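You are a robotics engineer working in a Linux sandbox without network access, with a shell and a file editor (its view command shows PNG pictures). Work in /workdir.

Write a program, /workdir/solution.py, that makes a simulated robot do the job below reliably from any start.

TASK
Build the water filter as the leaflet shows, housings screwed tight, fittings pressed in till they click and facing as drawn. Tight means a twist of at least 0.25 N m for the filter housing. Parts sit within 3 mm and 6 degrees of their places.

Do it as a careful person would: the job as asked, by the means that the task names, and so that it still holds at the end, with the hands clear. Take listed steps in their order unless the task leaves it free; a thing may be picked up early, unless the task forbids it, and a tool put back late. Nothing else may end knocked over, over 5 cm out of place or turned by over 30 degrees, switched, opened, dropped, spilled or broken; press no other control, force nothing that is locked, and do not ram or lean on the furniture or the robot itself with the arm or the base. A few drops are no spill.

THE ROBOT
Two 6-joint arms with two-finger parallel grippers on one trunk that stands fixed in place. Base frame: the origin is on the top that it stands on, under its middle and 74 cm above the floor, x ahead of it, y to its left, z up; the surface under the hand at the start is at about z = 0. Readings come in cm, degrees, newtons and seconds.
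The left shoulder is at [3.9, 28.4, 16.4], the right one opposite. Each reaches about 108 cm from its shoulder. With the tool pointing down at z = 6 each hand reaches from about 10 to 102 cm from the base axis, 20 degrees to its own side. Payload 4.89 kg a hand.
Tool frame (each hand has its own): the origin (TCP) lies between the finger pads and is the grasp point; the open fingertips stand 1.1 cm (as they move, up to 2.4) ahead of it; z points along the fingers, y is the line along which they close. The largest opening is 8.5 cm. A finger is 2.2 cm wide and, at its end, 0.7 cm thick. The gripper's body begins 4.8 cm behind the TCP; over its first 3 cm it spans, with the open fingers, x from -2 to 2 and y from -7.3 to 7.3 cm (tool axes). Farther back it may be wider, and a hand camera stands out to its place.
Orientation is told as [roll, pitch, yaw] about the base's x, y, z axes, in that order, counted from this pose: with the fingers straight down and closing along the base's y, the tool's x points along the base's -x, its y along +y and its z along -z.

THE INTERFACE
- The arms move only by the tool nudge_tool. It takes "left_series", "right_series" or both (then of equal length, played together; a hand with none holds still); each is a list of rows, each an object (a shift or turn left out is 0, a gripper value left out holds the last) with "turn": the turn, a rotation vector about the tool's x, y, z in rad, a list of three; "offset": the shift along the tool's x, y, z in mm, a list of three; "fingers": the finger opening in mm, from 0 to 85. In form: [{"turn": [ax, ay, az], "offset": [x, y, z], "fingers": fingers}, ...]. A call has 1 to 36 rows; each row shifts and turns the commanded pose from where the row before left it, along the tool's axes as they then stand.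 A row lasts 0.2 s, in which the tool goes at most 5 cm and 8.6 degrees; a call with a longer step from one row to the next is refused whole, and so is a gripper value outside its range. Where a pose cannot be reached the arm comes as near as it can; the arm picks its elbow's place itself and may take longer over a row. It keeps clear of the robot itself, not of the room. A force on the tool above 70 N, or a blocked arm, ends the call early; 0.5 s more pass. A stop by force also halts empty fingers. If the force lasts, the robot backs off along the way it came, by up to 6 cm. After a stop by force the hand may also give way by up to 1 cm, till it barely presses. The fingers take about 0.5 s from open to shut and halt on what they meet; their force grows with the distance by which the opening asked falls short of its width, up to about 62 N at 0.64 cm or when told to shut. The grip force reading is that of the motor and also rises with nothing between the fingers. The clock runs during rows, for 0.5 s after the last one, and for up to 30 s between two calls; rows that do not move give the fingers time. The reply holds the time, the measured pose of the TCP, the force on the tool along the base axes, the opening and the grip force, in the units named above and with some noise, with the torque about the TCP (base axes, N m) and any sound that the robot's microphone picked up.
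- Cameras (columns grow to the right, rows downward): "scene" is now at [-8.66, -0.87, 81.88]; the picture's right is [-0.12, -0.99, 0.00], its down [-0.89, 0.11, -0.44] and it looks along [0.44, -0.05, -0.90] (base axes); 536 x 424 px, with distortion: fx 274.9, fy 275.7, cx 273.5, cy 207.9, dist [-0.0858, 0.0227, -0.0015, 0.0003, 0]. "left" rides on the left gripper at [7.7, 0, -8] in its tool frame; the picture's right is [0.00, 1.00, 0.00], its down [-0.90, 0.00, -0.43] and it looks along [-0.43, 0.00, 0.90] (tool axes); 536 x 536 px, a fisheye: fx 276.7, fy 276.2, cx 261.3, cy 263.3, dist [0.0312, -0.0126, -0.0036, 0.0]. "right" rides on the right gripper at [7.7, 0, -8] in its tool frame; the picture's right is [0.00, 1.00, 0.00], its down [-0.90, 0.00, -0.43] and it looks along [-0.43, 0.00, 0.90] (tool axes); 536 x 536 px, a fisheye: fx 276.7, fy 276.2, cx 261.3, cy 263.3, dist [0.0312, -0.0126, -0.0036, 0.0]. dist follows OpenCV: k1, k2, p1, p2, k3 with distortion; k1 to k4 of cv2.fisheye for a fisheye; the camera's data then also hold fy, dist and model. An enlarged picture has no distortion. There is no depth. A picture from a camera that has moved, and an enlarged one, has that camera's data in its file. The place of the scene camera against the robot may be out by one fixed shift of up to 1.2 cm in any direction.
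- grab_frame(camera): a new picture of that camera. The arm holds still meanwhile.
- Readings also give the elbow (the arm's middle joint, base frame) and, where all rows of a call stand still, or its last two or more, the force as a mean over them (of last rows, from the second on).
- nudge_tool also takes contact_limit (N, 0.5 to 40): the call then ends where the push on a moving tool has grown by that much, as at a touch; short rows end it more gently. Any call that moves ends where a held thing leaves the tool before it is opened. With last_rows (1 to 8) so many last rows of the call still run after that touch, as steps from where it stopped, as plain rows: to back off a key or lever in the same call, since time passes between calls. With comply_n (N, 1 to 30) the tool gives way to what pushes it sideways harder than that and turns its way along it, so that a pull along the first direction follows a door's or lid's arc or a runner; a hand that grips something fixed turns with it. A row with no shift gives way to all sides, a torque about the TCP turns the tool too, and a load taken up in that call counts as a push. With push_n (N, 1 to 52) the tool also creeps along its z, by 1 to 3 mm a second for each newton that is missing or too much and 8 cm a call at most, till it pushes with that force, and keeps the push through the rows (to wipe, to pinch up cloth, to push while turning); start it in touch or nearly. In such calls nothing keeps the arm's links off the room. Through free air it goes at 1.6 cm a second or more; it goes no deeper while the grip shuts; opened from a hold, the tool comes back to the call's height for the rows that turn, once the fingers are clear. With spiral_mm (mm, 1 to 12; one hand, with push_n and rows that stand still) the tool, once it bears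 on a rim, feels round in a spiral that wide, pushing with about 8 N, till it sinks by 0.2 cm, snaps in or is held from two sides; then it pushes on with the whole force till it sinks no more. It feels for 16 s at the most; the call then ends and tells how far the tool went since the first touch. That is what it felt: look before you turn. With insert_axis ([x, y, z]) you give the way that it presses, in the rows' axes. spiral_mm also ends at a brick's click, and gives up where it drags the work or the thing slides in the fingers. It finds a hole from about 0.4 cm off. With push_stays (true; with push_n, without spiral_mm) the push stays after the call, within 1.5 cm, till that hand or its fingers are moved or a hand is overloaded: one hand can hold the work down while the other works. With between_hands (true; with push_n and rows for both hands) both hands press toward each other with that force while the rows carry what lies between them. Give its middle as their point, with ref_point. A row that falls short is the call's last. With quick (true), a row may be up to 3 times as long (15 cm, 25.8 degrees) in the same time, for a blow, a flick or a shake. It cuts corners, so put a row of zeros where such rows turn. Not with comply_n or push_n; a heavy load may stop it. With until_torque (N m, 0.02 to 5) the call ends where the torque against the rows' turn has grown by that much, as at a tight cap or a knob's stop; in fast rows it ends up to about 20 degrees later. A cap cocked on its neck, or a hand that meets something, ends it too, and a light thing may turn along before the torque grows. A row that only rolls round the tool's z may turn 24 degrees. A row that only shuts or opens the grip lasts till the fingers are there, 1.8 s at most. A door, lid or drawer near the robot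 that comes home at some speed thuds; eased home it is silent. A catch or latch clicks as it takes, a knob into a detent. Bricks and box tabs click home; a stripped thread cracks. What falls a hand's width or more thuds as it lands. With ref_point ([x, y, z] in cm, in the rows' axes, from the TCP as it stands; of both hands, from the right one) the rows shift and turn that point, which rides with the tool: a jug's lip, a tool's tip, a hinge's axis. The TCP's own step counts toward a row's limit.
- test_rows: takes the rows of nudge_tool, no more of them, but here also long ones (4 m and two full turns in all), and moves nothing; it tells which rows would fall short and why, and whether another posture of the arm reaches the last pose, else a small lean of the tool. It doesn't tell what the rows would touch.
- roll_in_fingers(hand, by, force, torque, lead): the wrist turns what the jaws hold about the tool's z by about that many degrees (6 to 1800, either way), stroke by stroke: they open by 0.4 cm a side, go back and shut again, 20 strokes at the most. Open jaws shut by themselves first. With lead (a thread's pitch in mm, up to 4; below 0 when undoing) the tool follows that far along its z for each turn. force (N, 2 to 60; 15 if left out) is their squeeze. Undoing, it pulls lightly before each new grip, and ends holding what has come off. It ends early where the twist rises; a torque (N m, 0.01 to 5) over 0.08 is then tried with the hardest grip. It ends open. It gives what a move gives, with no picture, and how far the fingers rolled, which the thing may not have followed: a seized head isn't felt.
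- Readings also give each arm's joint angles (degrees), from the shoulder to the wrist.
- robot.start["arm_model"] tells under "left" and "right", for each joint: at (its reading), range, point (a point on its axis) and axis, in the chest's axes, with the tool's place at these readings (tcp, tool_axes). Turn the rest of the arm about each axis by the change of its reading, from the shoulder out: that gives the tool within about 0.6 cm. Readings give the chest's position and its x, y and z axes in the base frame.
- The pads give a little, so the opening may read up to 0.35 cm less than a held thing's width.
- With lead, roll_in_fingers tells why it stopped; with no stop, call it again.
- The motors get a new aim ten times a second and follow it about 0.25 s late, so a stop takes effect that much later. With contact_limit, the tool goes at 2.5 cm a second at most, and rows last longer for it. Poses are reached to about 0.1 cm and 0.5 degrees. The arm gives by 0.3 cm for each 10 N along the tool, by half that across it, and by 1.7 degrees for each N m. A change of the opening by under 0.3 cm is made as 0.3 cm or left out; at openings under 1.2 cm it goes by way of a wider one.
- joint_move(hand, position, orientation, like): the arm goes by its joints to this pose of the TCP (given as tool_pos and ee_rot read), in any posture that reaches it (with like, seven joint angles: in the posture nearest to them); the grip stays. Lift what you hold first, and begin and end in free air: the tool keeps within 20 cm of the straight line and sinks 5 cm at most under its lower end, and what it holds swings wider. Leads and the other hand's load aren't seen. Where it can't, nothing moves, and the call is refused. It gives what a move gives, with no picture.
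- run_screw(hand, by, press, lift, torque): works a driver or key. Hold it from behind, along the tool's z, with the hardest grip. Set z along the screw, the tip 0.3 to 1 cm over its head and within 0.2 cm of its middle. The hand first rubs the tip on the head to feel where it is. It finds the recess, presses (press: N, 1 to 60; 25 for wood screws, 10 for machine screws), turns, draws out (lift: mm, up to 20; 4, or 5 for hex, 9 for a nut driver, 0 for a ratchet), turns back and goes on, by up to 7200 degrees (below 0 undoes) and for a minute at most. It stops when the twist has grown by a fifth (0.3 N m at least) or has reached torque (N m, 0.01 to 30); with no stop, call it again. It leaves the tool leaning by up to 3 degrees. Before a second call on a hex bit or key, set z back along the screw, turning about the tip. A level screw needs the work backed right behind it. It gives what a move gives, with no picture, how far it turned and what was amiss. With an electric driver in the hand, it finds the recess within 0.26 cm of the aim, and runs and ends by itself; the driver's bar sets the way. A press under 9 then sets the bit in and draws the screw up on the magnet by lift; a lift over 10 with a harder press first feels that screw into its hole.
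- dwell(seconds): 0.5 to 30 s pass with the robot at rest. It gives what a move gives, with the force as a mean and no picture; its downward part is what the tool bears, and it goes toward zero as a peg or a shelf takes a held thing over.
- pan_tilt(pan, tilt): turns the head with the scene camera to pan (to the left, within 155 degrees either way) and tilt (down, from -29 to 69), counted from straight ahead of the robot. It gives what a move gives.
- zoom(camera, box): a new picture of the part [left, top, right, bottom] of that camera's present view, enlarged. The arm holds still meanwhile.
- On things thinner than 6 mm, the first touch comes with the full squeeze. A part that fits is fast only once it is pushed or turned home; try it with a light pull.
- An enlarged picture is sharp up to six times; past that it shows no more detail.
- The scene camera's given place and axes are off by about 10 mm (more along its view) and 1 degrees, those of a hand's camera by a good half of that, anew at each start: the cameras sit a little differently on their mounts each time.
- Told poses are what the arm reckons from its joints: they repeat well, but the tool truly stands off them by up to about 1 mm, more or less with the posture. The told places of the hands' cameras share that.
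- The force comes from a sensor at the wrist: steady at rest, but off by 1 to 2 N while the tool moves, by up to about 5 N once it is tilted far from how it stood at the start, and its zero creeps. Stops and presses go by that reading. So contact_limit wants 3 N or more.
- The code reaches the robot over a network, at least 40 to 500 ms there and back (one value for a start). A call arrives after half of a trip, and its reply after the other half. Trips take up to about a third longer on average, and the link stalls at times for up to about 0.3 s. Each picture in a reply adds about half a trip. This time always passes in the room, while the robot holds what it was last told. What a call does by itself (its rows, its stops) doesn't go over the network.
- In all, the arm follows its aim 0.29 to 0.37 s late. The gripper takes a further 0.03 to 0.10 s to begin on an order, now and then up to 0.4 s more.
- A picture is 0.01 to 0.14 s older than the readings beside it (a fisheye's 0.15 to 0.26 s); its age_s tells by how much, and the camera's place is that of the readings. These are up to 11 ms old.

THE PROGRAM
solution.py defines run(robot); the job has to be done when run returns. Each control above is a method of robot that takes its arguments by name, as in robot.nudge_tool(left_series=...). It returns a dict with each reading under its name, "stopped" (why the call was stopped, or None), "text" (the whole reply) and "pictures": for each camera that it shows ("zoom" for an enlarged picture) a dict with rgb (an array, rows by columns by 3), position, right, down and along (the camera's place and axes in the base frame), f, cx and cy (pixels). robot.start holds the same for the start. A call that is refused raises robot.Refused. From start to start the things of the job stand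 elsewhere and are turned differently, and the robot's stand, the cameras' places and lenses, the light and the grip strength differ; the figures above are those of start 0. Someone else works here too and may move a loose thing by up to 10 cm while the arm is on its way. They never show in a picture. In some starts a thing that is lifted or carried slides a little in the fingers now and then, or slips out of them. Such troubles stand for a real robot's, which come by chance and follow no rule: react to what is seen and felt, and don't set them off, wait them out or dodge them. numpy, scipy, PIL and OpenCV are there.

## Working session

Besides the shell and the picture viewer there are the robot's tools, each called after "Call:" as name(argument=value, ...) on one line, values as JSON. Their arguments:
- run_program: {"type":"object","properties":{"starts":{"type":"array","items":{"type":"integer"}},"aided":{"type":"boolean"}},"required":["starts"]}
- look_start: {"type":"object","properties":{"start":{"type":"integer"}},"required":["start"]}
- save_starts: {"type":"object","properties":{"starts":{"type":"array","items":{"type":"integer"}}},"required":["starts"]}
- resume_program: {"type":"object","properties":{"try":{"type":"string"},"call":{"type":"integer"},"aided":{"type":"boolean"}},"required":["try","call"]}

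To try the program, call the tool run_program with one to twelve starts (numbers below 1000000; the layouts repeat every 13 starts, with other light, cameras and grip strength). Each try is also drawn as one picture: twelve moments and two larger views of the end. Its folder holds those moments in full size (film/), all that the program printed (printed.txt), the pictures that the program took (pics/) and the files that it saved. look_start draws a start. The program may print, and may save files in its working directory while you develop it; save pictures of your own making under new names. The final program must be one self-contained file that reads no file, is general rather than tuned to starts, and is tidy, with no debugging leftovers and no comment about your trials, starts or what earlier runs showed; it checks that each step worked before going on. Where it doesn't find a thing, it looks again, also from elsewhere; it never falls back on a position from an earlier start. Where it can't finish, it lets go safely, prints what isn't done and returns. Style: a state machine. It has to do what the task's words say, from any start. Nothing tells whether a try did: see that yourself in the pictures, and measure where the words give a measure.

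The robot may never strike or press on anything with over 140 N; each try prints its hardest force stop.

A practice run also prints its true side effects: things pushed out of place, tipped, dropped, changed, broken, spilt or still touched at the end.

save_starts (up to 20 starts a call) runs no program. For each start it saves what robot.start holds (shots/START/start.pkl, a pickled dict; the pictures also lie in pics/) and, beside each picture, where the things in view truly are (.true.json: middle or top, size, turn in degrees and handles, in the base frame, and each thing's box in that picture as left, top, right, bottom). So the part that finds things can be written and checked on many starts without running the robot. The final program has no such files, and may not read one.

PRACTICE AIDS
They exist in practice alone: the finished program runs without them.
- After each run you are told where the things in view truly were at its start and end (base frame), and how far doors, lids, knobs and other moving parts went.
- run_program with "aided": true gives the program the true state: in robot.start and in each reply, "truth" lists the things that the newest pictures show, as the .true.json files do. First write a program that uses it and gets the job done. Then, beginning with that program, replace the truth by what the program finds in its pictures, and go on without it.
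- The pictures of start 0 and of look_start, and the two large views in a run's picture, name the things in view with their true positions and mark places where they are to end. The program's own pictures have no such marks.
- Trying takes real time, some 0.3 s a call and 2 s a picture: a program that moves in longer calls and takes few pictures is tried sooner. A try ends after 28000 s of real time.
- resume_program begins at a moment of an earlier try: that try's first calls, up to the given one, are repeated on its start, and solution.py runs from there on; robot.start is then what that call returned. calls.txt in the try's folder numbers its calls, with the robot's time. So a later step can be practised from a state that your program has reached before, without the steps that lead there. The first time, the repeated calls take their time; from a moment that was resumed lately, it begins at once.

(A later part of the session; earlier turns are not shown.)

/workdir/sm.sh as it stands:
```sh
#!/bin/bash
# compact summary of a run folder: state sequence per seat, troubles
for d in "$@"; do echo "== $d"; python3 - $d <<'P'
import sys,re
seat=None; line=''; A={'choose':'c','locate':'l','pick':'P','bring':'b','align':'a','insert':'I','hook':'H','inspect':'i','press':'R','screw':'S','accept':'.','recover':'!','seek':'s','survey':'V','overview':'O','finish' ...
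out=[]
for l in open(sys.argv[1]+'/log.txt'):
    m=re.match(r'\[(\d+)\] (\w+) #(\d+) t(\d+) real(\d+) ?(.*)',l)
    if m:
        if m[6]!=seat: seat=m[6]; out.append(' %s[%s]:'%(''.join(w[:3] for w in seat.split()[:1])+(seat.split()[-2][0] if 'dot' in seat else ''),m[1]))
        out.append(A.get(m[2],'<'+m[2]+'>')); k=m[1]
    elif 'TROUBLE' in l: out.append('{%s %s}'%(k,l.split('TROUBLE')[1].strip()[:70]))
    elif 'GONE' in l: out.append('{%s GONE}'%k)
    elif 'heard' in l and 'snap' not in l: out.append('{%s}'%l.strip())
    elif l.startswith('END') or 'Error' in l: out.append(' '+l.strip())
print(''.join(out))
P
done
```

```bash
cd /workdir; ./sm.sh runs/042_start{108,109,111,112,113,116,119,121} | sed -E 's/ (gas|whi|bla|gre|plu|hou|kno|col)[a-z]?\[[0-9]+\]:(OVs)?clPba(HriRi|Iri|Iuri|IriS)\.//g'
```

```text
== runs/042_start108
 gasb[14]:clPba{19 the hand met something while taking aim}!ilssclPb{28 the move ended early: stopped in row 6 (left hand): the held thing lef}!ssclP{34 the fingers did not shut on the part as planned}!clPbaHriRi. blab[69]:clP{72 the part is no longer where it was}!clPbaIri. gau[159]:clPbaIrclPbaIuri. elb[177]:clPbaIrclPbaIuri. spo[216]:clPbaIuri. [227]:F END todo 0 troubles 4 t1899 real2634
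== runs/042_start109
 gasg[26]:clPbaHriRilPb{39 the part has slipped out}!ssclP{45 the hand met something on its way to the part}!clP{49 the hand met something on its way to the part}!clP{53 the hand met something on its way to the part}!clP<shove>ssclP{63 the hand met something on its way to the part}!clP{67 the hand met something on its way to the part}!clP{71 the hand met something on its way to the part}!F END todo 15 troubles 7 t619 real1041
== runs/042_start111
 gasg[26]:clPb{heard thud #176}{30 the move ended early: stopped in row 25 (left hand): the held thing le}!ilssclPbaIrclPbaHriRi. plug[106]:clPbaIrclP{116 the part has slipped out}!ssclPbaIrclPbaIuri. gau[170]:clPbaIrclPbaIrclPbaIuri. elb[195]:clPbaIrclPbaIrclPbaIuri. spo[241]:clPbaIuri. [252]:F END todo 0 troubles 2 t1817 real2563
== runs/042_start112
 plub[79]:clP{82 the part is no longer where it was}!clssclPbaIuri. gau[142]:clPbaIrclPbaIrclPbaIuri. elb[167]:clPbaIrclPbaIrclPbaIuri. spo[213]:clPbaIuri. [224]:F END todo 0 troubles 1 t1638 real2380
== runs/042_start113
 gasw[0]:OVsssclPbaHriRi. gau[136]:clP{139 the part is no longer where it was}!clssclPbaIrclPbaIuri. elb[162]:clPbaIrclPbaIuri. spo[201]:clPbaIuri. [212]:F END todo 0 troubles 1 t1643 real2457
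== runs/042_start116
 pluw[68]:clP{71 the part is no longer where it was}!clssclPbaIuri. gau[142]:clPbaIrclPbaIrclPbaIuri. elb[167]:clPbaIrclPbaIrclPbaIuri. spo[213]:clPbaIuri. [224]:F END todo 0 troubles 1 t1901 real2546
== runs/042_start119
 plub[79]:clssclPbaIuri. gau[138]:clPbaIrclPbaIuri. elb[156]:clPbaIuri. spo[188]:clPbaI{194 the part does not go into its seat}!ba{197 the part met something on its way down}!clssclPba{207 the part met something on its way down}!ba{210 the part met something on its way down}!clssclP{218 the fingers did not shut on the part as planned}!clP{222 the fingers did not shut on the part as planned}!clP<shove>ssclP<shove>ssclPba{240 the part met something on its way down}!ba{243 the part met something on its way down}!F END todo 1 troubles 8 t1867 real2767
== runs/042_start121
 houg[123]:clP{126 the part is no longer where it was}!clssclPbaIriS. gau[142]:clPbaIrclPbaIuri. elb[160]:clPbaIrclPbaIuri. spo[199]:clPbaIuri. [210]:F END todo 0 troubles 1 t1512 real2293
```

```bash
cd /workdir; ls; wc -l src/*; cat show.sh; cat sm.sh; cat exp/lim.py
```

```text
__pycache__
build.sh
cache
cal11.pkl
cal12.npy
cal12.pkl
dbg.py
e1.py
e2.py
ed.py
exp
f1.py
m7.py
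m7b.py
m7c.py
m7d.py
m7e.py
m7f.py
m7g.py
m7h.py
m7i.py
meas1.py
meas2.py
mk.sh
mont.py
ov.py
pics
pv.py
rect.py
runs
selfc.py
shots
show.sh
sm.sh
solution.py
src
start0
sv.py
t1.py
t10.py
t11.py
t12.py
t13.py
t14.py
t15.py
t16.py
t17.py
t18.py
t2.py
t20.py
t21.py
t22.py
t23.py
t24.py
t25.py
t26.py
t27.py
t28.py
t3.py
t30.py
t31.py
t32.py
t33.py
t34.py
t35.py
t36.py
t37.py
t38.py
t39.py
t4.py
t40.py
t41.py
t42.py
t43.py
t44.py
t45.py
t46.py
t47.py
t48.py
t49.py
t5.py
t50.py
t51.py
t52.py
t53.py
t54.py
t55.py
t56.py
t57.py
t58.py
t59.py
t6.py
t7.py
t8.py
t9.py
tt.py
v
    14 src/00_head.py
   260 src/10_geometry.py
    58 src/20_parts.py
   365 src/30_vision.py
   187 src/35_finding.py
   274 src/40_arm.py
   214 src/50_motion.py
   316 src/60_plan.py
   581 src/70_builder.py
  2269 total
show () 
{ 
    echo "=== $1 $2..$3";
    awk -v a="$2" -v b="$3" '/^\[/{k=substr($1,2,length($1)-2)+0} k>=a&&k<=b' runs/${R:-031}_start$1/${4:-log}.txt | grep -v "way_out\|fit_base\|test_rows" | sed -E 's/\(the readings.*//; s/stopped in row/STOP/; s/the force on the tool changed by.*/contact/' | cut -c1-${5:-200}
}
#!/bin/bash
# compact summary of a run folder: state sequence per seat, troubles
for d in "$@"; do echo "== $d"; python3 - $d <<'P'
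import sys,re
seat=None; line=''; A={'choose':'c','locate':'l','pick':'P','bring':'b','align':'a','insert':'I','hook':'H','inspect':'i','press':'R','screw':'S','accept':'.','recover':'!','seek':'s','survey':'V','overview':'O','finish':'F','sight':'','push':'u','release':'r'}
out=[]
for l in open(sys.argv[1]+'/log.txt'):
    m=re.match(r'\[(\d+)\] (\w+) #(\d+) t(\d+) real(\d+) ?(.*)',l)
    if m:
        if m[6]!=seat: seat=m[6]; out.append(' %s[%s]:'%(''.join(w[:3] for w in seat.split()[:1])+(seat.split()[-2][0] if 'dot' in seat else ''),m[1]))
        out.append(A.get(m[2],'<'+m[2]+'>')); k=m[1]
    elif 'TROUBLE' in l: out.append('{%s %s}'%(k,l.split('TROUBLE')[1].strip()[:70]))
    elif 'GONE' in l: out.append('{%s GONE}'%k)
    elif 'heard' in l and 'snap' not in l: out.append('{%s}'%l.strip())
    elif l.startswith('END') or 'Error' in l: out.append(' '+l.strip())
print(''.join(out))
P
done
DEV=dict(MAX_TROUBLE=8,MAX_TIME=7000)
```

```bash
cd /workdir; cat src/70_builder.py
```

```text
# ---------------------------------------------------------------------------- the state machine

PATIENCE = 16
HOVER, HOOK_TILT = 0.45, 5
SQUEEZES = {CARTRIDGE: 0.55, HOUSING: 0.75}
PRESSES = {shape: Grasp(pose(Z * (2 * shape.centre[2] + fingertip(opening)), DOWN), opening) for shape, opening in (
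    (GASKET, 4.8), (CARTRIDGE, 0), (PLUG, 0), (GAUGE, 0), (ELBOW, 0), (KNOB, 0), (COLLAR, 2.35))}
SCREW_HEIGHT, FREE_TURNING, TIGHT = 13.3, 900, 0.5
LANDMARKS = {  # shape, paint, a rough pose, how far off it may stand, its yaws, tolerance, width of the picture
    'base': (BASE, 'any', flat_pose(32, 0, 0), (19, 25), range(0, 180, 4), 0.5, 66),
    'left': (BOARD, 'wood', flat_pose(38, 30, 0), (17, 20), range(-44, 46, 4), 0.6, 66),
    'right': (BOARD, 'wood', flat_pose(38, -30, 0), (17, 20), range(-44, 46, 4), 0.6, 66),
    'leaflet': (LEAFLET, 'any', pose((60, 0, 0), turn(Y, 30)), (17, 38), range(-30, 31, 3), 0.75, 90)}


class Builder:
    """Builds the filter. Each state is a method that does one step and returns the next state."""

    def __init__(self, robot):
        self.link, self.world = Link(robot), World()
        self.hands = left, right = [Hand(self.link, side, self.world) for side in ('left', 'right')]
        left.other, right.other = right, left
        self.hand, self.todo, self.attempts = left, assembly(), 0
        self.thing, self.move, self.frame = None, None, None
        self.places, self.flaws, self.second_chance = [], [], False

    def run(self):
        state = self.overview
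        while state:
            try:
                state = state()
            except Trouble as trouble:
                print(f'{self.seat.name}: {trouble}')
                state = self.recover

    # ---- helpers

    @property
    def seat(self):
        return self.todo[0]

    def count_attempt(self):
        """Counts one more attempt at the present seat, and tells whether that is one too many."""
        self.attempts += 1
        return self.attempts > PATIENCE

    def use(self, hand):
        hand.other.park()
        self.hand = hand
        return hand

    def use_nearest(self, point):
        return self.use(self.hands[int(point[1] < 0)])

    def seek_near(self, *points):
        """Starts a search that begins at the points and goes on over the whole table."""
        known = [T[:3, 3] + 3 * X for T in (*self.world.boards.values(), self.world.base)]
        everywhere = known + list(grid((22, -54), (48, 54), 26))
        if points:
            everywhere.sort(key=lambda place: np.linalg.norm(place - points[0]))
        self.places = [point * (1, 1, 0) for point in points] + everywhere
        return self.seek

    def lose(self, *things):
        self.world.things = [thing for thing in self.world.things if thing not in things]
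        self.thing = None
        return self.seek_near(*(thing.centre for thing in things))

    def review(self, views):
        """The loose things that should show in the views, but don't."""
        gone = []
        for thing in self.world.loose():
            others = self.world.bodies(thing)
            in_view = [view for view in views if agreement(*thing.body, [view], others)[1] > 0.65
                       and view.inside(view.project(carry(thing.T, thing.kind.shape.core()))).all()]
            if thing is not self.thing and len(in_view) > 1:
                seen = thing.kind.refine(thing.T, in_view, others)
                if seen.score > thing.score:
                    thing.T, thing.score = seen.T, seen.score
                elif seen.score < min(FOUND - 0.08, thing.score - 0.2):
                    gone.append(thing)
        return gone

    def fit_base(self, views):
        """How well the views show the base about where it was, and its pose there."""
        others = [thing.body for thing in self.world.things]
        seeds = self.world.base, fit(BASE, self.world.base, views, [0.5, 0.25], (0.8, 0.8, 0, 0, 0, 3), others)
        return max((refit(BASE, T, views, (0.3, 0.3, 0, 0, 0, 1), others) for T in seeds), key=lambda pair: pair[0])

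    def follow_base(self, views):
        """Takes the base's pose from the views. Tells whether it is still about where it was."""
        score, T = self.fit_base(views)
        if score > FOUND:
            self.world.move_base(T)
        return score > FOUND

    def base_is_gone(self):
        """Tells whether a wide picture shows a fair part of the base's place, but not the base."""
        view = self.hand.picture(carry(self.world.base, np.r_[self.seat.T[:2, 3], SLAB_TOP]), 30)
        visible = agreement(BASE, self.world.base, [view], [thing.body for thing in self.world.things])[1]
        return visible > 0.12 and self.fit_base([view])[0] < FOUND

    def find_base(self):
        """Finds the base anew after it has been moved."""
        views = self.hand.look(self.world.base[:3, 3], 46, 56, 2)
        self.world.move_base(spot(BASE, self.world.base, views, 13, range(-45, 46, 3), 0.4, count=8)[1])
        if not self.follow_base(views):
            raise Trouble('the base is not in sight')

    def plan(self):
        """The next move for the chosen part: by good grasps while they get it on, else by poor ones too, else to tip it over."""
        move = len(self.thing.stays) < 2 and Planner(self.hands, self.thing, [self.seat]).first_move(11)
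        for goals in ([self.seat], topplings(self.world, self.thing)):
            move = move or Planner(self.hands, self.thing, goals, askew_grasps(self.world, self.thing)).first_move(12)
        return move

    def measure_grip(self, view):
        """Finds how the load sits in the fingers. It may have slid or turned between the pads."""
        hand, kind = self.hand, self.thing.kind
        if not hand.has_load():
            raise Trouble('the part has slipped out')
        skew = np.degrees(0.05 / kind.shape.size) + 3 * (self.move.grasp not in Grasp.all_of(kind))

        def reading(turned, x, z):
            T = hand.T @ shifted(pivoted(hand.firm_grip, turn(Y, turned), 1.5 * Z), (x, 0, z))
            T = fit(kind.shape, T, [view], [0.15, 0.08, 0.05, 0.03], (0.2, 0.08, 0.2, skew, 5, skew), (), kind.tint, hand.T[:3, :3])
            return kind.likeness(T, [view], ()) - 0.007 * abs(turned), inverse(hand.T) @ T

        score, grip = reading(0, 0, 0)
        if score < 0.72:
            guesses = itertools.product((-12, 0, 12), (-0.5, 0, 0.5), np.linspace(-0.3, 1.8, 5))
            slid = max(itertools.starmap(reading, guesses), key=lambda pair: pair[0])
            if slid[0] > max(score + 0.18, FOUND):
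                score, grip = slid
                hand.firm_grip = grip
        if score > 0.35:
            hand.grip, self.thing.T = grip, hand.T @ grip

    def check_grip(self):
        self.measure_grip(self.hand.picture(carry(self.hand.T @ self.hand.grip, self.thing.kind.shape.centre),
                                            2.2 * self.thing.kind.shape.size + 2))

    def tool_at(self, height):
        """The tool's pose that holds the load at that height over its target."""
        return raised(self.frame @ self.move.target, height) @ inverse(self.hand.grip)

    def offset(self):
        """Where the load is, counted from its target."""
        return (self.hand.T @ self.hand.grip - self.frame @ self.move.target)[:3, 3]

    def height(self):
        return self.offset()[2]

    def yaw_error(self, T):
        """How far the part at T is turned from the way it has to face in its seat."""
        return 0.0 if self.seat.kind.is_round else angle_about(Z, (self.world.base @ self.seat.T)[:3, 0], T[:3, 0])

    def set_down(self):
        """Lowers the load onto a roomy place of the table, just as it is held, and lets it go."""
        hand = self.hand
        for place in roomy_places(self.world, hand.held):
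            if hand.travel(shifted(hand.T, (place - carry(hand.T @ hand.grip, hand.held.kind.shape.centre)) * (1, 1, 0))):
                break
        hand.feel(raised(hand.aim, -hand.aim[2, 3]), 5)
        hand.held.T = hand.T @ hand.grip
        hand.let_go(LET_GO, 5)

    # ---- states: getting to know the table

    def overview(self):
        """Finds the base, the boards and the leaflet roughly, with the scene camera."""
        if self.attempts:
            self.link.call('pan_tilt', pan=(0, 12, -12)[self.attempts % 3], tilt=(55, 64)[self.attempts % 2])
        picture = self.link.call('grab_frame', camera='scene')['pictures']['scene']
        camera, robot, found = Camera('scene', picture), self.hands[0].pieces() + self.hands[1].pieces(), {}
        for name, (shape, paint, rough, span, yaws, tolerance, width) in LANDMARKS.items():
            part = camera.box_around(told_pose(picture), carry(rough, shape.centre), width)
            view = View(camera, self.link.call('zoom', camera='scene', box=part)['pictures']['zoom'], told_pose(picture), robot)
            score, found[name] = spot(shape, rough, [view], np.array(span), yaws, tolerance, paint, 6)
            if score < 0.25:
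                raise Trouble(f'the scene camera does not show the {name} {"board" if shape is BOARD else "clearly"}')
        self.world.base, self.world.leaflet, self.world.boards = found.pop('base'), found.pop('leaflet'), found
        return self.survey

    def survey(self):
        """Calibrates the hands' cameras on the base, and finds the parts."""
        world, zones = self.world, []
        world.set_room(UNSEEN)
        rough_base, rough_boards = world.base, dict(world.boards)
        for hand in self.hands:
            hand.fingers(5)
            hand.park()
        for hand in self.hands:
            middle = world.base[:3, 3] + 3 * Z
            views = self.use(hand).look(middle, 42, 40, 3, rolling=0.15)
            pads = hand.picture(carry(hand.T, 0.5 * Z), 10)
            pads.robot_pieces = []
            world.base, quality = calibrate(hand.camera, world.base, views, pads, pad_marks(hand.width), hand.T)
            if quality < 0.6:
                raise Trouble(f'the {hand.side} camera could not be calibrated')
            board = pose(rough_boards[hand.side][:3, 3])
            zones += [(views, middle, 18), (hand.look(board[:3, 3] + (3, 0, 2), 46, 44, 3), board[:3, 3] + 3 * X, 21)]
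            quality, world.boards[hand.side] = spot(BOARDS[hand.side], board, zones[-1][0], 12, range(-30, 31, 3), 0.45, count=8)
            if quality < 0.45:
                raise Trouble(f'the {hand.side} board does not show clearly')
        world.leaflet = shifted(world.leaflet, world.base[:3, 3] - rough_base[:3, 3])
        world.set_room()
        world.things = detect(world.missing(), world, [zones[0], zones[1], zones[3]])
        return self.seek_near()

    def seek(self):
        """Looks at one place after another for the parts whose place is not known."""
        world = self.world
        if not world.missing() or not self.places:
            return self.choose
        place = self.places.pop(0)
        try:
            views = self.use_nearest(place).look(place + 2 * Z, 44, 44, 3)
        except Trouble:
            return self.seek
        gone = self.review(views)
        world.things = [thing for thing in world.things if thing not in gone]
        for any_way in (False, True):
            world.things += detect(world.missing(), world, [(views, place, 20)], any_way)
        return self.seek

    # ---- states: fetching a part

    def sight(self):
        """Looks closely at the next seat, since the work so far may have shifted the base."""
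        mouth = self.world.base @ pose(np.r_[self.seat.T[:2, 3], SLAB_TOP + 0.5])
        if not self.follow_base(self.hand.look(mouth[:3, 3], 27, 22, 2, subject=(COLLAR, mouth, self.world.bodies()))):
            self.find_base()
        return self.choose

    def choose(self):
        """Picks the part that is easiest to bring to the next seat."""
        if self.count_attempt():
            return self.finish
        things, dearest = self.world.loose(self.seat.kind), np.inf
        if not things:
            return self.seek_near()
        self.thing = things[0]
        for thing in things if len(things) > 1 else ():
            move = Planner(self.hands, thing, [self.seat]).first_move(dearest)
            if move:
                self.thing, dearest = thing, move.cost
        return self.locate

    def locate(self):
        """Looks closely at the chosen part and at its neighbours."""
        thing, size, faces = self.thing, self.thing.kind.shape.size, self.thing.kind.faces
        views = self.use_nearest(thing.centre).look(
            thing.centre, max(25, 3.5 * size), 2 * size + 12, 3 if faces or tilt(thing.T) > 15 else 2,
            subject=(*thing.body, self.world.bodies(thing)), along=thing.T[:3, :3] @ faces[0][1] if faces else 0 * Z)
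        found = []
        for any_way in (False, True):
            if not any(seen.score > FOUND + 0.15 for seen in found):
                found += detect({thing.kind: 1}, self.world, [(views, thing.centre, 2)], any_way, thing)
        if not found:
            return self.lose(thing)
        seen = max(found, key=lambda seen: seen.score)
        thing.T, thing.score = seen.T, seen.score
        gone = self.review(views)
        return self.lose(*gone) if gone else self.pick

    def pick(self):
        """Takes the part and lifts it, unless it is in its seat and only wants a turn or another push."""
        thing, kind = self.thing, self.thing.kind
        move = self.move = self.plan()
        if not move or (len(thing.failed) > 2 and not thing.seat):
            return self.shove
        hand, grasp, others = self.use(move.hand), move.grasp, self.world.bodies(thing)
        thing.failed.append(move.source @ grasp.G)
        hand.fingers(move.opening)
        hand.go(backed(move.source @ grasp.G, grasp.approach))
        view = hand.picture(thing.centre, 2.2 * kind.shape.size + 3)
        source = fit(kind.shape, move.source, [view], [0.25, 0.12, 0.06, 0.03], (0.3, 0.3, 0.02, 0.5, 0.5, 2), others, kind.tint)
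        if kind.likeness(source, [view], others) < 0.4 - 0.1 * (len(thing.failed) - 1):
            raise Trouble('the part is no longer where it was')
        hand.settle(backed(source @ grasp.G, grasp.approach))
        if hand.feel(source @ grasp.G, 6) > 0.25:
            raise Trouble('the hand met something on its way to the part')
        hand.settle(source @ grasp.G)
        grip = inverse(hand.T) @ source
        hand.fingers(grasp.width - SQUEEZES.get(kind.shape, WIDEST))
        if not -0.35 < hand.width - grasp.width < 0.35:
            raise Trouble('the fingers did not shut on the part as planned')
        hand.held, hand.held_width = thing, hand.width
        hand.grip = hand.firm_grip = shifted(grip, -Y * (grip - inverse(grasp.G))[1, 3])
        if thing.seat:
            move.seat, move.target, self.frame, thing.pressed = self.seat, self.seat.T, self.world.base, False
            return self.swivel
        hand.straight(raised(hand.aim, LIFT), 1.0, rest=1)
< truncated lines 295-300 >
...loose part that can't be taken as it lies a little way into the open."""
        self.thing.failed = self.thing.failed[1:]
        for hand, start, shift in itertools.islice(shoves(self.hands, self.thing), 0 if self.thing.seat else 10):
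            self.use(hand).fingers(0)
            if hand.travel(backed(start, 4)):
                if hand.feel(start, 5) < 0.5:
                    hand.feel(shifted(start, shift), 10, 0.2)
                hand.let_go(0, 4)
                return self.lose(self.thing)
        raise Trouble('there is no way to take the part')

    def bring(self):
        """Carries the part to above its seat, or to above a place where it can be taken in a better way."""
        hand, thing, grasp, world = self.hand, self.thing, self.move.grasp, self.world
        as_held = Grasp(inverse(hand.grip), grasp.width, 0, grasp.approach, grasp.is_sure)
        move = Planner(self.hands, thing, [self.seat], in_hand=(hand, as_held)).first_move(12)
        if move:
            self.move.seat, self.move.target = move.seat, move.target
        seat, self.frame = self.move.seat, self.move.seat.frame(world)
        heights = [seat.shaft + 1.5]
        if seat is self.seat:
            top = max([BOSS_TOP] + [carry(other.T, other.kind.shape.skin()[:, :3])[:, 2].max() for other in world.things if other.seat])
            heights = np.linspace(max(top + 1.5 - seat.T[2, 3], heights[0]), heights[0], 3)
        if not any(hand.travel(self.tool_at(height), 12) for height in np.unique(heights)[::-1]):
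            raise Trouble('there is no clear way to carry the part')
        self.check_grip()
        if seat is self.seat and self.base_is_gone():
            self.find_base()
            return self.finish if self.count_attempt() else self.bring
        return self.align

    # ---- states: putting a part in

    def align(self):
        """Brings the part just over the mouth of its seat, going by pictures that show both."""
        hand, seat, world = self.hand, self.move.seat, self.world
        self.frame = seat.frame(world)
        hand.settle(self.tool_at(max(self.height(), seat.shaft + HOVER)))
        if hand.feel(self.tool_at(seat.mouth + HOVER), 6) > 0.3:
            raise Trouble('the part met something on its way down')
        mouth = (self.frame @ self.move.target)[:3, 3] + Z * seat.mouth
        below = [thing for thing in world.things if thing.seat and seat.fit == 'push' and np.linalg.norm(thing.centre - mouth) < 5]
        shape, T = below[0].body if below else (BASE if seat is self.seat else BOARDS.get(seat.support), self.frame)
        for _ in range(3 if shape else 0):
            view = hand.picture(mouth + Z, 15 if self.thing.kind.shape.size > 4 else 12)
            self.measure_grip(view)
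            others = [thing.body for thing in world.things if thing not in below]
            seen = refit(shape, T, [view], (0.3, 0.3, 0.02 if below else 0.15, 0.3, 0.3, 1), others)[1]
            self.frame, T = seen @ inverse(T) @ self.frame, seen
            off = np.linalg.norm((self.tool_at(seat.mouth + HOVER) - hand.T)[:3, 3])
            hand.settle(self.tool_at(seat.mouth + HOVER), hand.grip[:3, 3])
            if off < 0.2:
                break
        return self.hook if seat.fit == 'hook' else self.insert

    def hook(self):
        """Hooks a gasket's far side over its boss, and draws the near side after it."""
        hand = self.hand
        centre = (self.frame @ self.move.target)[:3, 3]
        far = unit((centre - hand.T[:3, 3]) * (1, 1, 0))

        def tilted(height, shift):
            return shifted(pivoted(self.tool_at(height), turn(cross(Z, far), HOOK_TILT), centre + Z * height), shift * far)

        hand.settle(tilted(self.seat.mouth + HOVER, 0.1), hand.grip[:3, 3])
        hand.feel(tilted(self.seat.mouth - 0.7, 0.1), 4, 0.1)
        hand.straight(tilted(self.height() + 0.05, -0.08), rest=2)
        return self.release

    def insert(self):
        """Lowers the part into its seat, feeling round for the mouth if it bears on the rim."""
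        hand, seat = self.hand, self.move.seat
        hand.feel(self.tool_at(seat.landing - (0.4 if seat.mouth else 1.0)), 20 if seat.fit == 'push' else 5, 0.2)
        if seat.mouth and seat.fit != 'screw' and self.height() > seat.mouth - 0.3 and hand.has_load():
            hand.play([hand.aim] * 2, push_n=20 if seat.fit in ('push', 'click') else 9, spiral_mm=4,
                      insert_axis=(-hand.T[2, :3]).tolist())
            if seat.fit != 'push' and self.height() > seat.mouth - 0.3:
                raise Trouble('the part does not go into its seat')
        return self.push if seat.fit in ('push', 'click') else self.release

    def swivel(self):
        """Turns a fitting that has not clicked yet, so that it faces as drawn."""
        hand, part = self.hand, self.hand.T @ self.hand.grip
        self.thing.turned = -self.yaw_error(part)
        if abs(self.thing.turned) > 1:
            hand.play([pivoted(hand.aim, turn(Z, a), part[:3, 3]) for a in np.linspace(0, self.thing.turned, 12)], until_torque=0.3)
        return self.push

    def push(self):
        """Pushes the part straight home: firmly, and then harder unless it has clicked.

        At a second try it may slide through the fingers until the palm bears on it."""
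        hand = self.hand
        for force in (25, 40):
            if hand.has_load() and not self.link.clicked:
                hand.feel(raised(hand.aim, (self.tool_at(-1.7 if self.thing.pressed is None else -4.5) - hand.aim)[2, 3]), force, 0.2)
        hand.straight(hand.T)
        if self.seat.fit == 'click' and not self.link.clicked and np.hypot(*self.offset()[:2]) > 0.35:
            raise Trouble('the part has gone down beside its seat')
        return self.release

    def release(self):
        """Lets the part go where it is."""
        hand, thing, slide = self.hand, self.thing, max(-self.height(), 0)
        thing.T = raised(hand.T @ hand.grip, slide)
        thing.seat = thing.seat or (self.seat if self.move.seat is self.seat else None)
        thing.stays += [thing.centre] if self.move.seat.support == 'table' else []
        hand.let_go(LET_GO, self.move.grasp.approach + slide)
        return self.inspect if thing.seat else self.choose

    def inspect(self):
        """Looks at how the part sits in its seat, and decides what it still needs."""
        hand, thing, seat, kind = self.hand, self.thing, self.seat, self.thing.kind
        if self.count_attempt():
            return self.finish
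        home, width = self.world.base @ seat.T, 2 * kind.shape.size + 12
        middle = carry(home, kind.shape.centre)
        views = hand.look(middle, max(25, 3.5 * kind.shape.size), width, 2, [hand.picture(middle, width)],
                          (kind.shape, home, self.world.bodies(thing)))
        if not self.follow_base(views):
            self.find_base()
            return self.inspect
        home, others = self.world.base @ seat.T, self.world.bodies(thing)

        def reading(height, slack, credit=0.0):
            T = fit(kind.shape, raised(home, height), views, [0.25, 0.12, 0.06, 0.04], slack, others, kind.tint)
            return kind.likeness(T, views, others) + credit, T

        found = [reading(height, (0.4, 0.4, 0.4, 8, 8, 6)) for height in np.linspace(0, seat.mouth, 4)]
        thing.score, thing.T = max(found + [reading(0, (0.02, 0.02, 0.005, 0.1, 0.1, 6), 0.06)], key=lambda pair: pair[0])
        foot, middle = (carry(thing.T, point) - carry(home, point) for point in (0 * Z, kind.shape.centre))
        height, centred = foot[2], thing.score > FOUND - 0.1 and min(np.hypot(*foot[:2]), np.hypot(*middle[:2])) < 0.35
        entered = centred and height < seat.mouth - 0.3
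        askew = abs(self.yaw_error(thing.T)) if entered else 0
        if seat.fit == 'click' and self.link.clicked:
            self.flaws += [f'the facing of the {seat.name}'] if askew > 6 else []
            return self.accept
        if askew > 3.5 and not thing.turned:
            return self.pick
        if centred and seat.fit == 'screw':
            return self.screw
        if entered and seat.fit != 'click' and (height < 0.55 if thing.pressed else height < 0.2 and tilt(thing.T) < 5):
            return self.accept
        if (centred if seat.fit == 'hook' else entered) and (thing.pressed is None or height < seat.mouth / 2):
            return self.press if kind.shape in PRESSES else self.pick
        thing.seat = None
        return self.locate

    def press(self):
        """Pushes the part down with the fingertips; on a ring, one of them bears on its highest side."""
        thing, grasp = self.thing, PRESSES[self.thing.kind.shape]
        stances = np.array(sorted(self.world.base @ self.seat.T @ SPINS, key=lambda T: -abs(T[:2, 1] @ thing.T[:2, 2])))
        for count, hand in itertools.product((6, len(stances)), (self.hand, self.hand.other)):
            best = station(hand, thing, stances[:count], grasp, 0, 0)[1]
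            if best is not None:
                break
        else:
            raise Trouble('there is no way to press the part')
        self.use(hand).fingers(grasp.width)
        hand.go(raised(stances[best] @ grasp.G, 2.5))
        view = hand.picture(stances[best][:3, 3] + Z, 12)
        base = refit(BASE, self.world.base, [view], (0.3, 0.3, 0.1, 0.3, 0.3, 1), [other.body for other in self.world.things])[1]
        down = base @ inverse(self.world.base) @ stances[best] @ grasp.G
        hand.settle(raised(down, 2.2))
        hand.feel(raised(down, -1.2), 35)
        if self.seat.fit in ('push', 'click') and not self.link.clicked and (hand.T - down)[2, 3] > -0.4:
            hand.play([hand.aim] * 8, push_n=48)
        thing.pressed = abs((hand.T - down)[2, 3]) < 0.25
        hand.straight(raised(down, 5), rest=1)
        return self.inspect

    def wrench(self):
        """The hand that can turn the housing furthest in one stroke, with the stroke's first and last wrist angle."""
        offers, top = [], pose(np.r_[self.thing.centre[:2], SCREW_HEIGHT], DOWN)
        bodies = self.world.bodies(self.thing) + self.world.room
        for hand in (self.hand, self.hand.other):
            def is_free(angle):
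                T = hand.rolled(top, angle)
                return T is not None and hand.can_take([T, raised(T, 4)]) and crowding([T], 7.0, bodies)[0] < 1
            runs = [list(run) for free, run in itertools.groupby(np.arange(-165, 166, 15) * hand.roll_sense, is_free) if free]
            offers += [(len(run), hand, run[0], run[-1]) for run in runs if len(run) > 5]
        if not offers:
            raise Trouble('no hand can turn the housing')
        return max(offers, key=lambda offer: offer[0])[1:]

    def screw(self):
        """Turns the housing down, stroke by stroke, until it is tight."""
        hand, first, last = self.wrench()
        thing, top = self.thing, pose(np.r_[self.thing.centre[:2], SCREW_HEIGHT], DOWN)
        self.use(hand).fingers(7.0)
        hand.go(raised(hand.rolled(top, first), 4))
        view = hand.picture(thing.centre + 2 * Z, 17)
        thing.T = fit(HOUSING, thing.T, [view], [0.2, 0.1, 0.05], (0.2, 0.2, 0.05, 0.5, 0.5, 0), self.world.bodies(thing))
        top = pose(np.r_[carry(thing.T, 8 * Z)[:2], SCREW_HEIGHT], DOWN)
        hand.settle(raised(hand.rolled(top, first), 4))
        if hand.feel(hand.rolled(top, first), 8) > 0.3:
            raise Trouble('the hand met something on its way to the housing')
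        stroke, seated = abs(last - first), False
        for _ in range(int(2 + 2000 / stroke)):
            hand.fingers(4.6)
            if not 4.95 < hand.width < 5.7:
                raise Trouble('the fingers did not shut on the housing')
            if seated and self.tighten():
                hand.aim = hand.T
                hand.let_go(1.2, 5)
                return self.accept
            if not seated:
                quick = np.clip(FREE_TURNING - thing.turned, 0, stroke)
                seated = any(hand.spin(degrees, step, push_n=push, until_torque=0.15)
                             for degrees, step, push in ((quick, 22, 6), (stroke - quick, 3.5, 12)) if degrees > 1)
            else:
                seated = False
            thing.turned += abs(hand.q[5] - first)
            hand.fingers(6.5)
            hand.aim = hand.T
            hand.straight(hand.rolled(top, hand.q[5]))
            hand.spin((first - hand.q[5]) * hand.roll_sense, 23)
        raise Trouble('the housing does not get tight')

    def tighten(self):
        """Turns on in small steps. Tells whether the twist has become tight; it is left standing then."""
        for _ in range(20):
            self.hand.play([self.hand.aim @ flat_pose(0, 0, 1.5)] * 3, push_n=15)
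            if self.hand.reading('wrist_torque')[2] > TIGHT:
                return True
        return False

    def accept(self):
        """Notes that the part is home."""
        self.thing.seat, self.thing.T = self.seat, self.world.base @ self.seat.T
        self.todo.pop(0)
        self.thing, self.attempts, self.link.clicked = None, 0, False
        return self.sight if self.todo else self.finish

    # ---- states: when something went wrong, and the end

    def recover(self):
        """Frees the hand, and goes on from what is still known."""
        hand, thing = self.hand, self.thing
        if self.count_attempt():
            return self.finish
        if not self.world.things:
            return self.overview
        hand.play([hand.aim] * 3)
        hand.aim = hand.T
        if hand.has_load() and (thing.seat or self.link.clicked):
            return self.release
        if hand.has_load():
            now, lifted = hand.tool_gaps([hand.aim, raised(hand.aim, LIFT)])
            if lifted > min(now, 0.5):
                hand.feel(raised(hand.aim, LIFT), 15)
            if self.second_chance:
                self.second_chance = False
                self.check_grip()
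                return self.bring
            self.set_down()
            return self.choose
        slipped = hand.held
        if slipped:
            thing.T = hand.T @ hand.grip
            if np.linalg.norm((self.world.base @ self.seat.T - thing.T)[:2, 3]) < 1:
                thing.seat = self.seat
        hand.let_go(LET_GO, 4)
        if thing and thing.seat:
            return self.inspect
        return self.lose(thing) if slipped else self.choose

    def finish(self):
        """Leaves the hands empty and clear, and tells what is not done."""
        for hand in (self.hand, self.hand.other) if self.world.room else ():
            with contextlib.suppress(Trouble):
                if hand.has_load():
                    self.set_down()
                hand.held = None
                hand.park()
        left_over = self.flaws + [seat.name for seat in self.todo]
        print('Not done: ' + ', '.join(left_over) if left_over else 'The filter is built.')
        return None


def run(robot):
    Builder(robot).run()
```

```bash
cd /workdir; sed -n 290,304p src/70_builder.py; export R=042; source show.sh; show 109 20 52 log 220
```

```text
        hand.grip = hand.firm_grip = shifted(grip, -Y * (grip - inverse(grasp.G))[1, 3])
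        if thing.seat:
            move.seat, move.target, self.frame, thing.pressed = self.seat, self.seat.T, self.world.base, False
            return self.swivel
        hand.straight(raised(hand.aim, LIFT), 1.0, rest=1)
        self.check_grip()
        thing.failed, thing.pressed, self.second_chance = [], None, True
        return self.bring

    def shove(self):
        """Pushes a loose part that can't be taken as it lies a little way into the open."""
        self.thing.failed = self.thing.failed[1:]
        for hand, start, shift in itertools.islice(shoves(self.hands, self.thing), 0 if self.thing.seat else 10):
            self.use(hand).fingers(0)
            if hand.travel(backed(start, 4)):
=== 109 20..52
[20] hook #138 t234 real655 gasket at the black dot
[21] release #143 t241 real664 gasket at the black dot
      release at [32.22 -5.77  5.05] t5.0 y-55 height 1.85 
[22] inspect #145 t245 real667 gasket at the black dot
      follow_base True 0.87 [32.18 -5.82 -0.  ] t0.0 y-160 | true [32.2, -5.8] y-160.0 
      seen 0.90 [32.23 -5.8   4.69] t5.9 y-160 off [0.05 0.03 1.5 ] yawerr 0.0 | true [32.2, -5.8, 4.9] t7 y-81.0 err [ 0.01 -0.01  0.04]
[23] press #149 t248 real671 gasket at the black dot
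      refit moved [-0.01 -0.01  0.01] score 0.80 vis 0.72 
      press pressed True 
[24] inspect #158 t263 real684 gasket at the black dot
      follow_base True 0.87 [32.19 -5.82 -0.  ] t0.0 y-160 | true [32.2, -5.8] y-160.0 
      seen 0.89 [32.21 -5.88  3.37] t0.7 y-160 off [ 0.02 -0.06  0.17] yawerr 0.0 | true [32.2, -5.8, 3.5] t0 y-81.0 err [ 0.01 -0.08  0.12]
[25] accept #162 t266 real689 gasket at the black dot
[26] sight #162 t266 real689 gasket at the green dot
      follow_base True 0.85 [32.18 -5.86 -0.  ] t0.0 y-160 | true [32.2, -5.8] y-160.0 
[27] choose #168 t273 real695 gasket at the green dot
[28] locate #168 t273 real695 gasket at the green dot
      detect ['gasket'] any=(False,)
          gasket 0.78 [29.15 34.43  1.8 ] t0.0 y0 | true [29.1, 34.5, 2.1] t0 y-85.0 err [ 0.05 -0.07 -0.05] 
[29] pick #174 t284 real706 gasket at the green dot
      first_move gasket n5 1.99 left w0.72 gcost0.00 lean0 open2.3 -> gasket at the green dot lean0 
      fit in pick moved [-0.02  0.04  0.  ] [-0.  0.  0.] agree 0.82 vis 0.77 0.82 | true [29.1, 34.5, 2.1] t0 y-85.0 err [ 0.03 -0.03 -0.05]
      measure_grip 0.84 d[ 0.   -0.01 -0.06] r[-0.2 -1.6  0.1] w0.69 at [29.1  34.4   5.11] t1.8 y-105 | true [29.1, 34.4, 5.3] t0 y-84.0 err [0.   0.01 0.06] 
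[30] bring #185 t301 real720 gasket at the green dot
      first_move gasket n2 1.42 left w0.72 gcost0.00 lean3 open0.7 -> gasket at the green dot lean2 
      measure_grip 0.85 d[ 0.02 -0.01 -0.03] r[-0.3 -0.2  0.1] w0.69 at [24.13 -8.72  6.39] t1.5 y-100 | true [24.1, -8.8, 6.6] t2 y-79.0 err [0.03 0.07 0.04] 
[31] align #190 t310 real732 gasket at the green dot
      measure_grip 0.84 d[ 0.01 -0.01 -0.02] r[-0.3 -0.1  0.1] w0.69 at [24.24 -8.8   5.5 ] t0.3 y-100 | true [24.2, -8.8, 5.7] t0 y-79.0 err [ 0.04 -0.    0.05] 
      refit moved [-0.02 -0.01 -0.01] score 0.83 vis 0.67 
[32] hook #194 t315 real738 gasket at the green dot
[33] release #197 t320 real746 gasket at the green dot
      release at [24.2  -8.79  5.06] t5.1 y-100 height 1.86 
[34] inspect #199 t323 real748 gasket at the green dot
      follow_base True 0.86 [32.16 -5.84 -0.  ] t0.0 y-160 | true [32.2, -5.8] y-160.0 
      seen 0.87 [24.23 -8.78  4.6 ] t8.6 y-160 off [ 0.06 -0.02  1.41] yawerr 0.0 | true [24.2, -8.8, 4.8] t10 y-78.0 err [-0.    0.    0.05]
[35] press #203 t327 real753 gasket at the green dot
      refit moved [ 0.03 -0.03 -0.  ] score 0.81 vis 0.73 
      press pressed False 
[36] inspect #211 t340 real765 gasket at the green dot
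      follow_base True 0.87 [32.16 -5.85 -0.  ] t0.0 y-160 | true [32.2, -5.8] y-160.0 
      seen 0.91 [24.17 -8.71  4.31] t9.7 y-160 off [-0.    0.06  1.11] yawerr 0.0 | true [24.2, -8.7, 4.5] t11 y-78.0 err [-0.02 -0.05  0.06]
[37] locate #215 t343 real770 gasket at the green dot
      detect ['gasket'] any=(False,)
          gasket 0.90 [24.18 -8.66  4.17] t9.8 y-160 | true [24.2, -8.7, 4.5] t11 y-78.0 err [-0.   -0.   -0.08] 
[38] pick #223 t356 real780 gasket at the green dot
      first_move gasket n36 None 
      first_move gasket n96 6.18 right w0.70 gcost1.72 lean37 open2.3 -> table lean6 
      fit in pick moved [ 0.01 -0.03  0.  ] [ 0. -0. -0.] agree 0.86 vis 0.48 0.86 | true [24.2, -8.7, 4.5] t11 y-78.0 err [ 0.   -0.03 -0.08]
      measure_grip 0.60 d[ 0.01  0.04 -0.04] r[-0.2  0.8  0.4] w0.71 at [24.29 -8.63  7.05] t10.5 y31 | true [24.4, -8.8, 7.7] t3 y-78.0 err [-0.1   0.12 -0.4 ] 
[39] bring #232 t381 real807 gasket at the green dot
      first_move gasket n5 3.00 right w0.70 gcost0.00 lean26 open0.7 -> table lean3 
  !!! TROUBLE the part has slipped out
[40] recover #236 t389 real815 gasket at the green dot
[41] seek #239 t394 real819 gasket at the green dot
      detect ['gasket'] any=(False,)
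          gasket 0.62 [30.41 -0.78  3.2 ] t0.0 y0 | true [30.4, -0.7, 3.5] t0 y-98.0 err [ 0.01 -0.08 -0.05] 
      detect [] any=(True,) 
[42] seek #250 t413 real836 gasket at the green dot
[43] choose #250 t413 real836 gasket at the green dot
[44] locate #250 t413 real836 gasket at the green dot
      detect ['gasket'] any=(False,)
          gasket 0.61 [30.41 -0.73  3.2 ] t0.0 y0 | true [30.4, -0.7, 3.5] t0 y-98.0 err [ 0.01 -0.03 -0.05] 
      detect ['gasket'] any=(True,)
          gasket 0.65 [30.44 -0.71  3.58] t11.0 y-144 | true [30.4, -0.7, 3.5] t0 y-98.0 err [-0.01 -0.03  0.33] 
[45] pick #258 t427 real847 gasket at the green dot
      first_move gasket n2 1.26 right w0.72 gcost0.00 lean11 open2.3 -> gasket at the green dot lean0 
      fit in pick moved [0.   0.03 0.  ] [-0.  0. -0.] agree 0.61 vis 0.80 0.57 | true [30.4, -0.7, 3.5] t0 y-98.0 err [-0.01 -0.    0.33]
  !!! TROUBLE the hand met something on its way to the part
[46] recover #264 t439 real855 gasket at the green dot
[47] choose #267 t443 real861 gasket at the green dot
[48] locate #267 t443 real861 gasket at the green dot
      detect ['gasket'] any=(False,)
          gasket 0.63 [30.4  -0.76  3.34] t5.1 y-0 | true [30.4, -0.7, 3.5] t0 y-98.0 err [ 0.02 -0.06  0.09] 
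      detect ['gasket'] any=(True,)
          gasket 0.63 [30.4  -0.76  3.34] t5.1 y-0 | true [30.4, -0.7, 3.5] t0 y-98.0 err [ 0.02 -0.06  0.09] 
[49] pick #273 t451 real869 gasket at the green dot
      first_move gasket n2 1.32 right w0.72 gcost0.00 lean5 open2.3 -> gasket at the green dot lean0 
      fit in pick moved [-0.09  0.03 -0.  ] [ 0. -0. -0.] agree 0.67 vis 0.84 0.60 | true [30.4, -0.7, 3.5] t0 y-98.0 err [-0.06 -0.03  0.09]
  !!! TROUBLE the hand met something on its way to the part
[50] recover #282 t467 real881 gasket at the green dot
[51] choose #285 t472 real886 gasket at the green dot
[52] locate #285 t472 real886 gasket at the green dot
      detect ['gasket'] any=(False,)
          gasket 0.64 [30.4  -0.73  3.46] t8.6 y-0 | true [30.4, -0.7, 3.5] t0 y-98.0 err [ 0.04 -0.02  0.21] 
      detect ['gasket'] any=(True,)
          gasket 0.64 [30.4  -0.73  3.46] t8.6 y-0 | true [30.4, -0.7, 3.5] t0 y-98.0 err [ 0.04 -0.02  0.21] 
```

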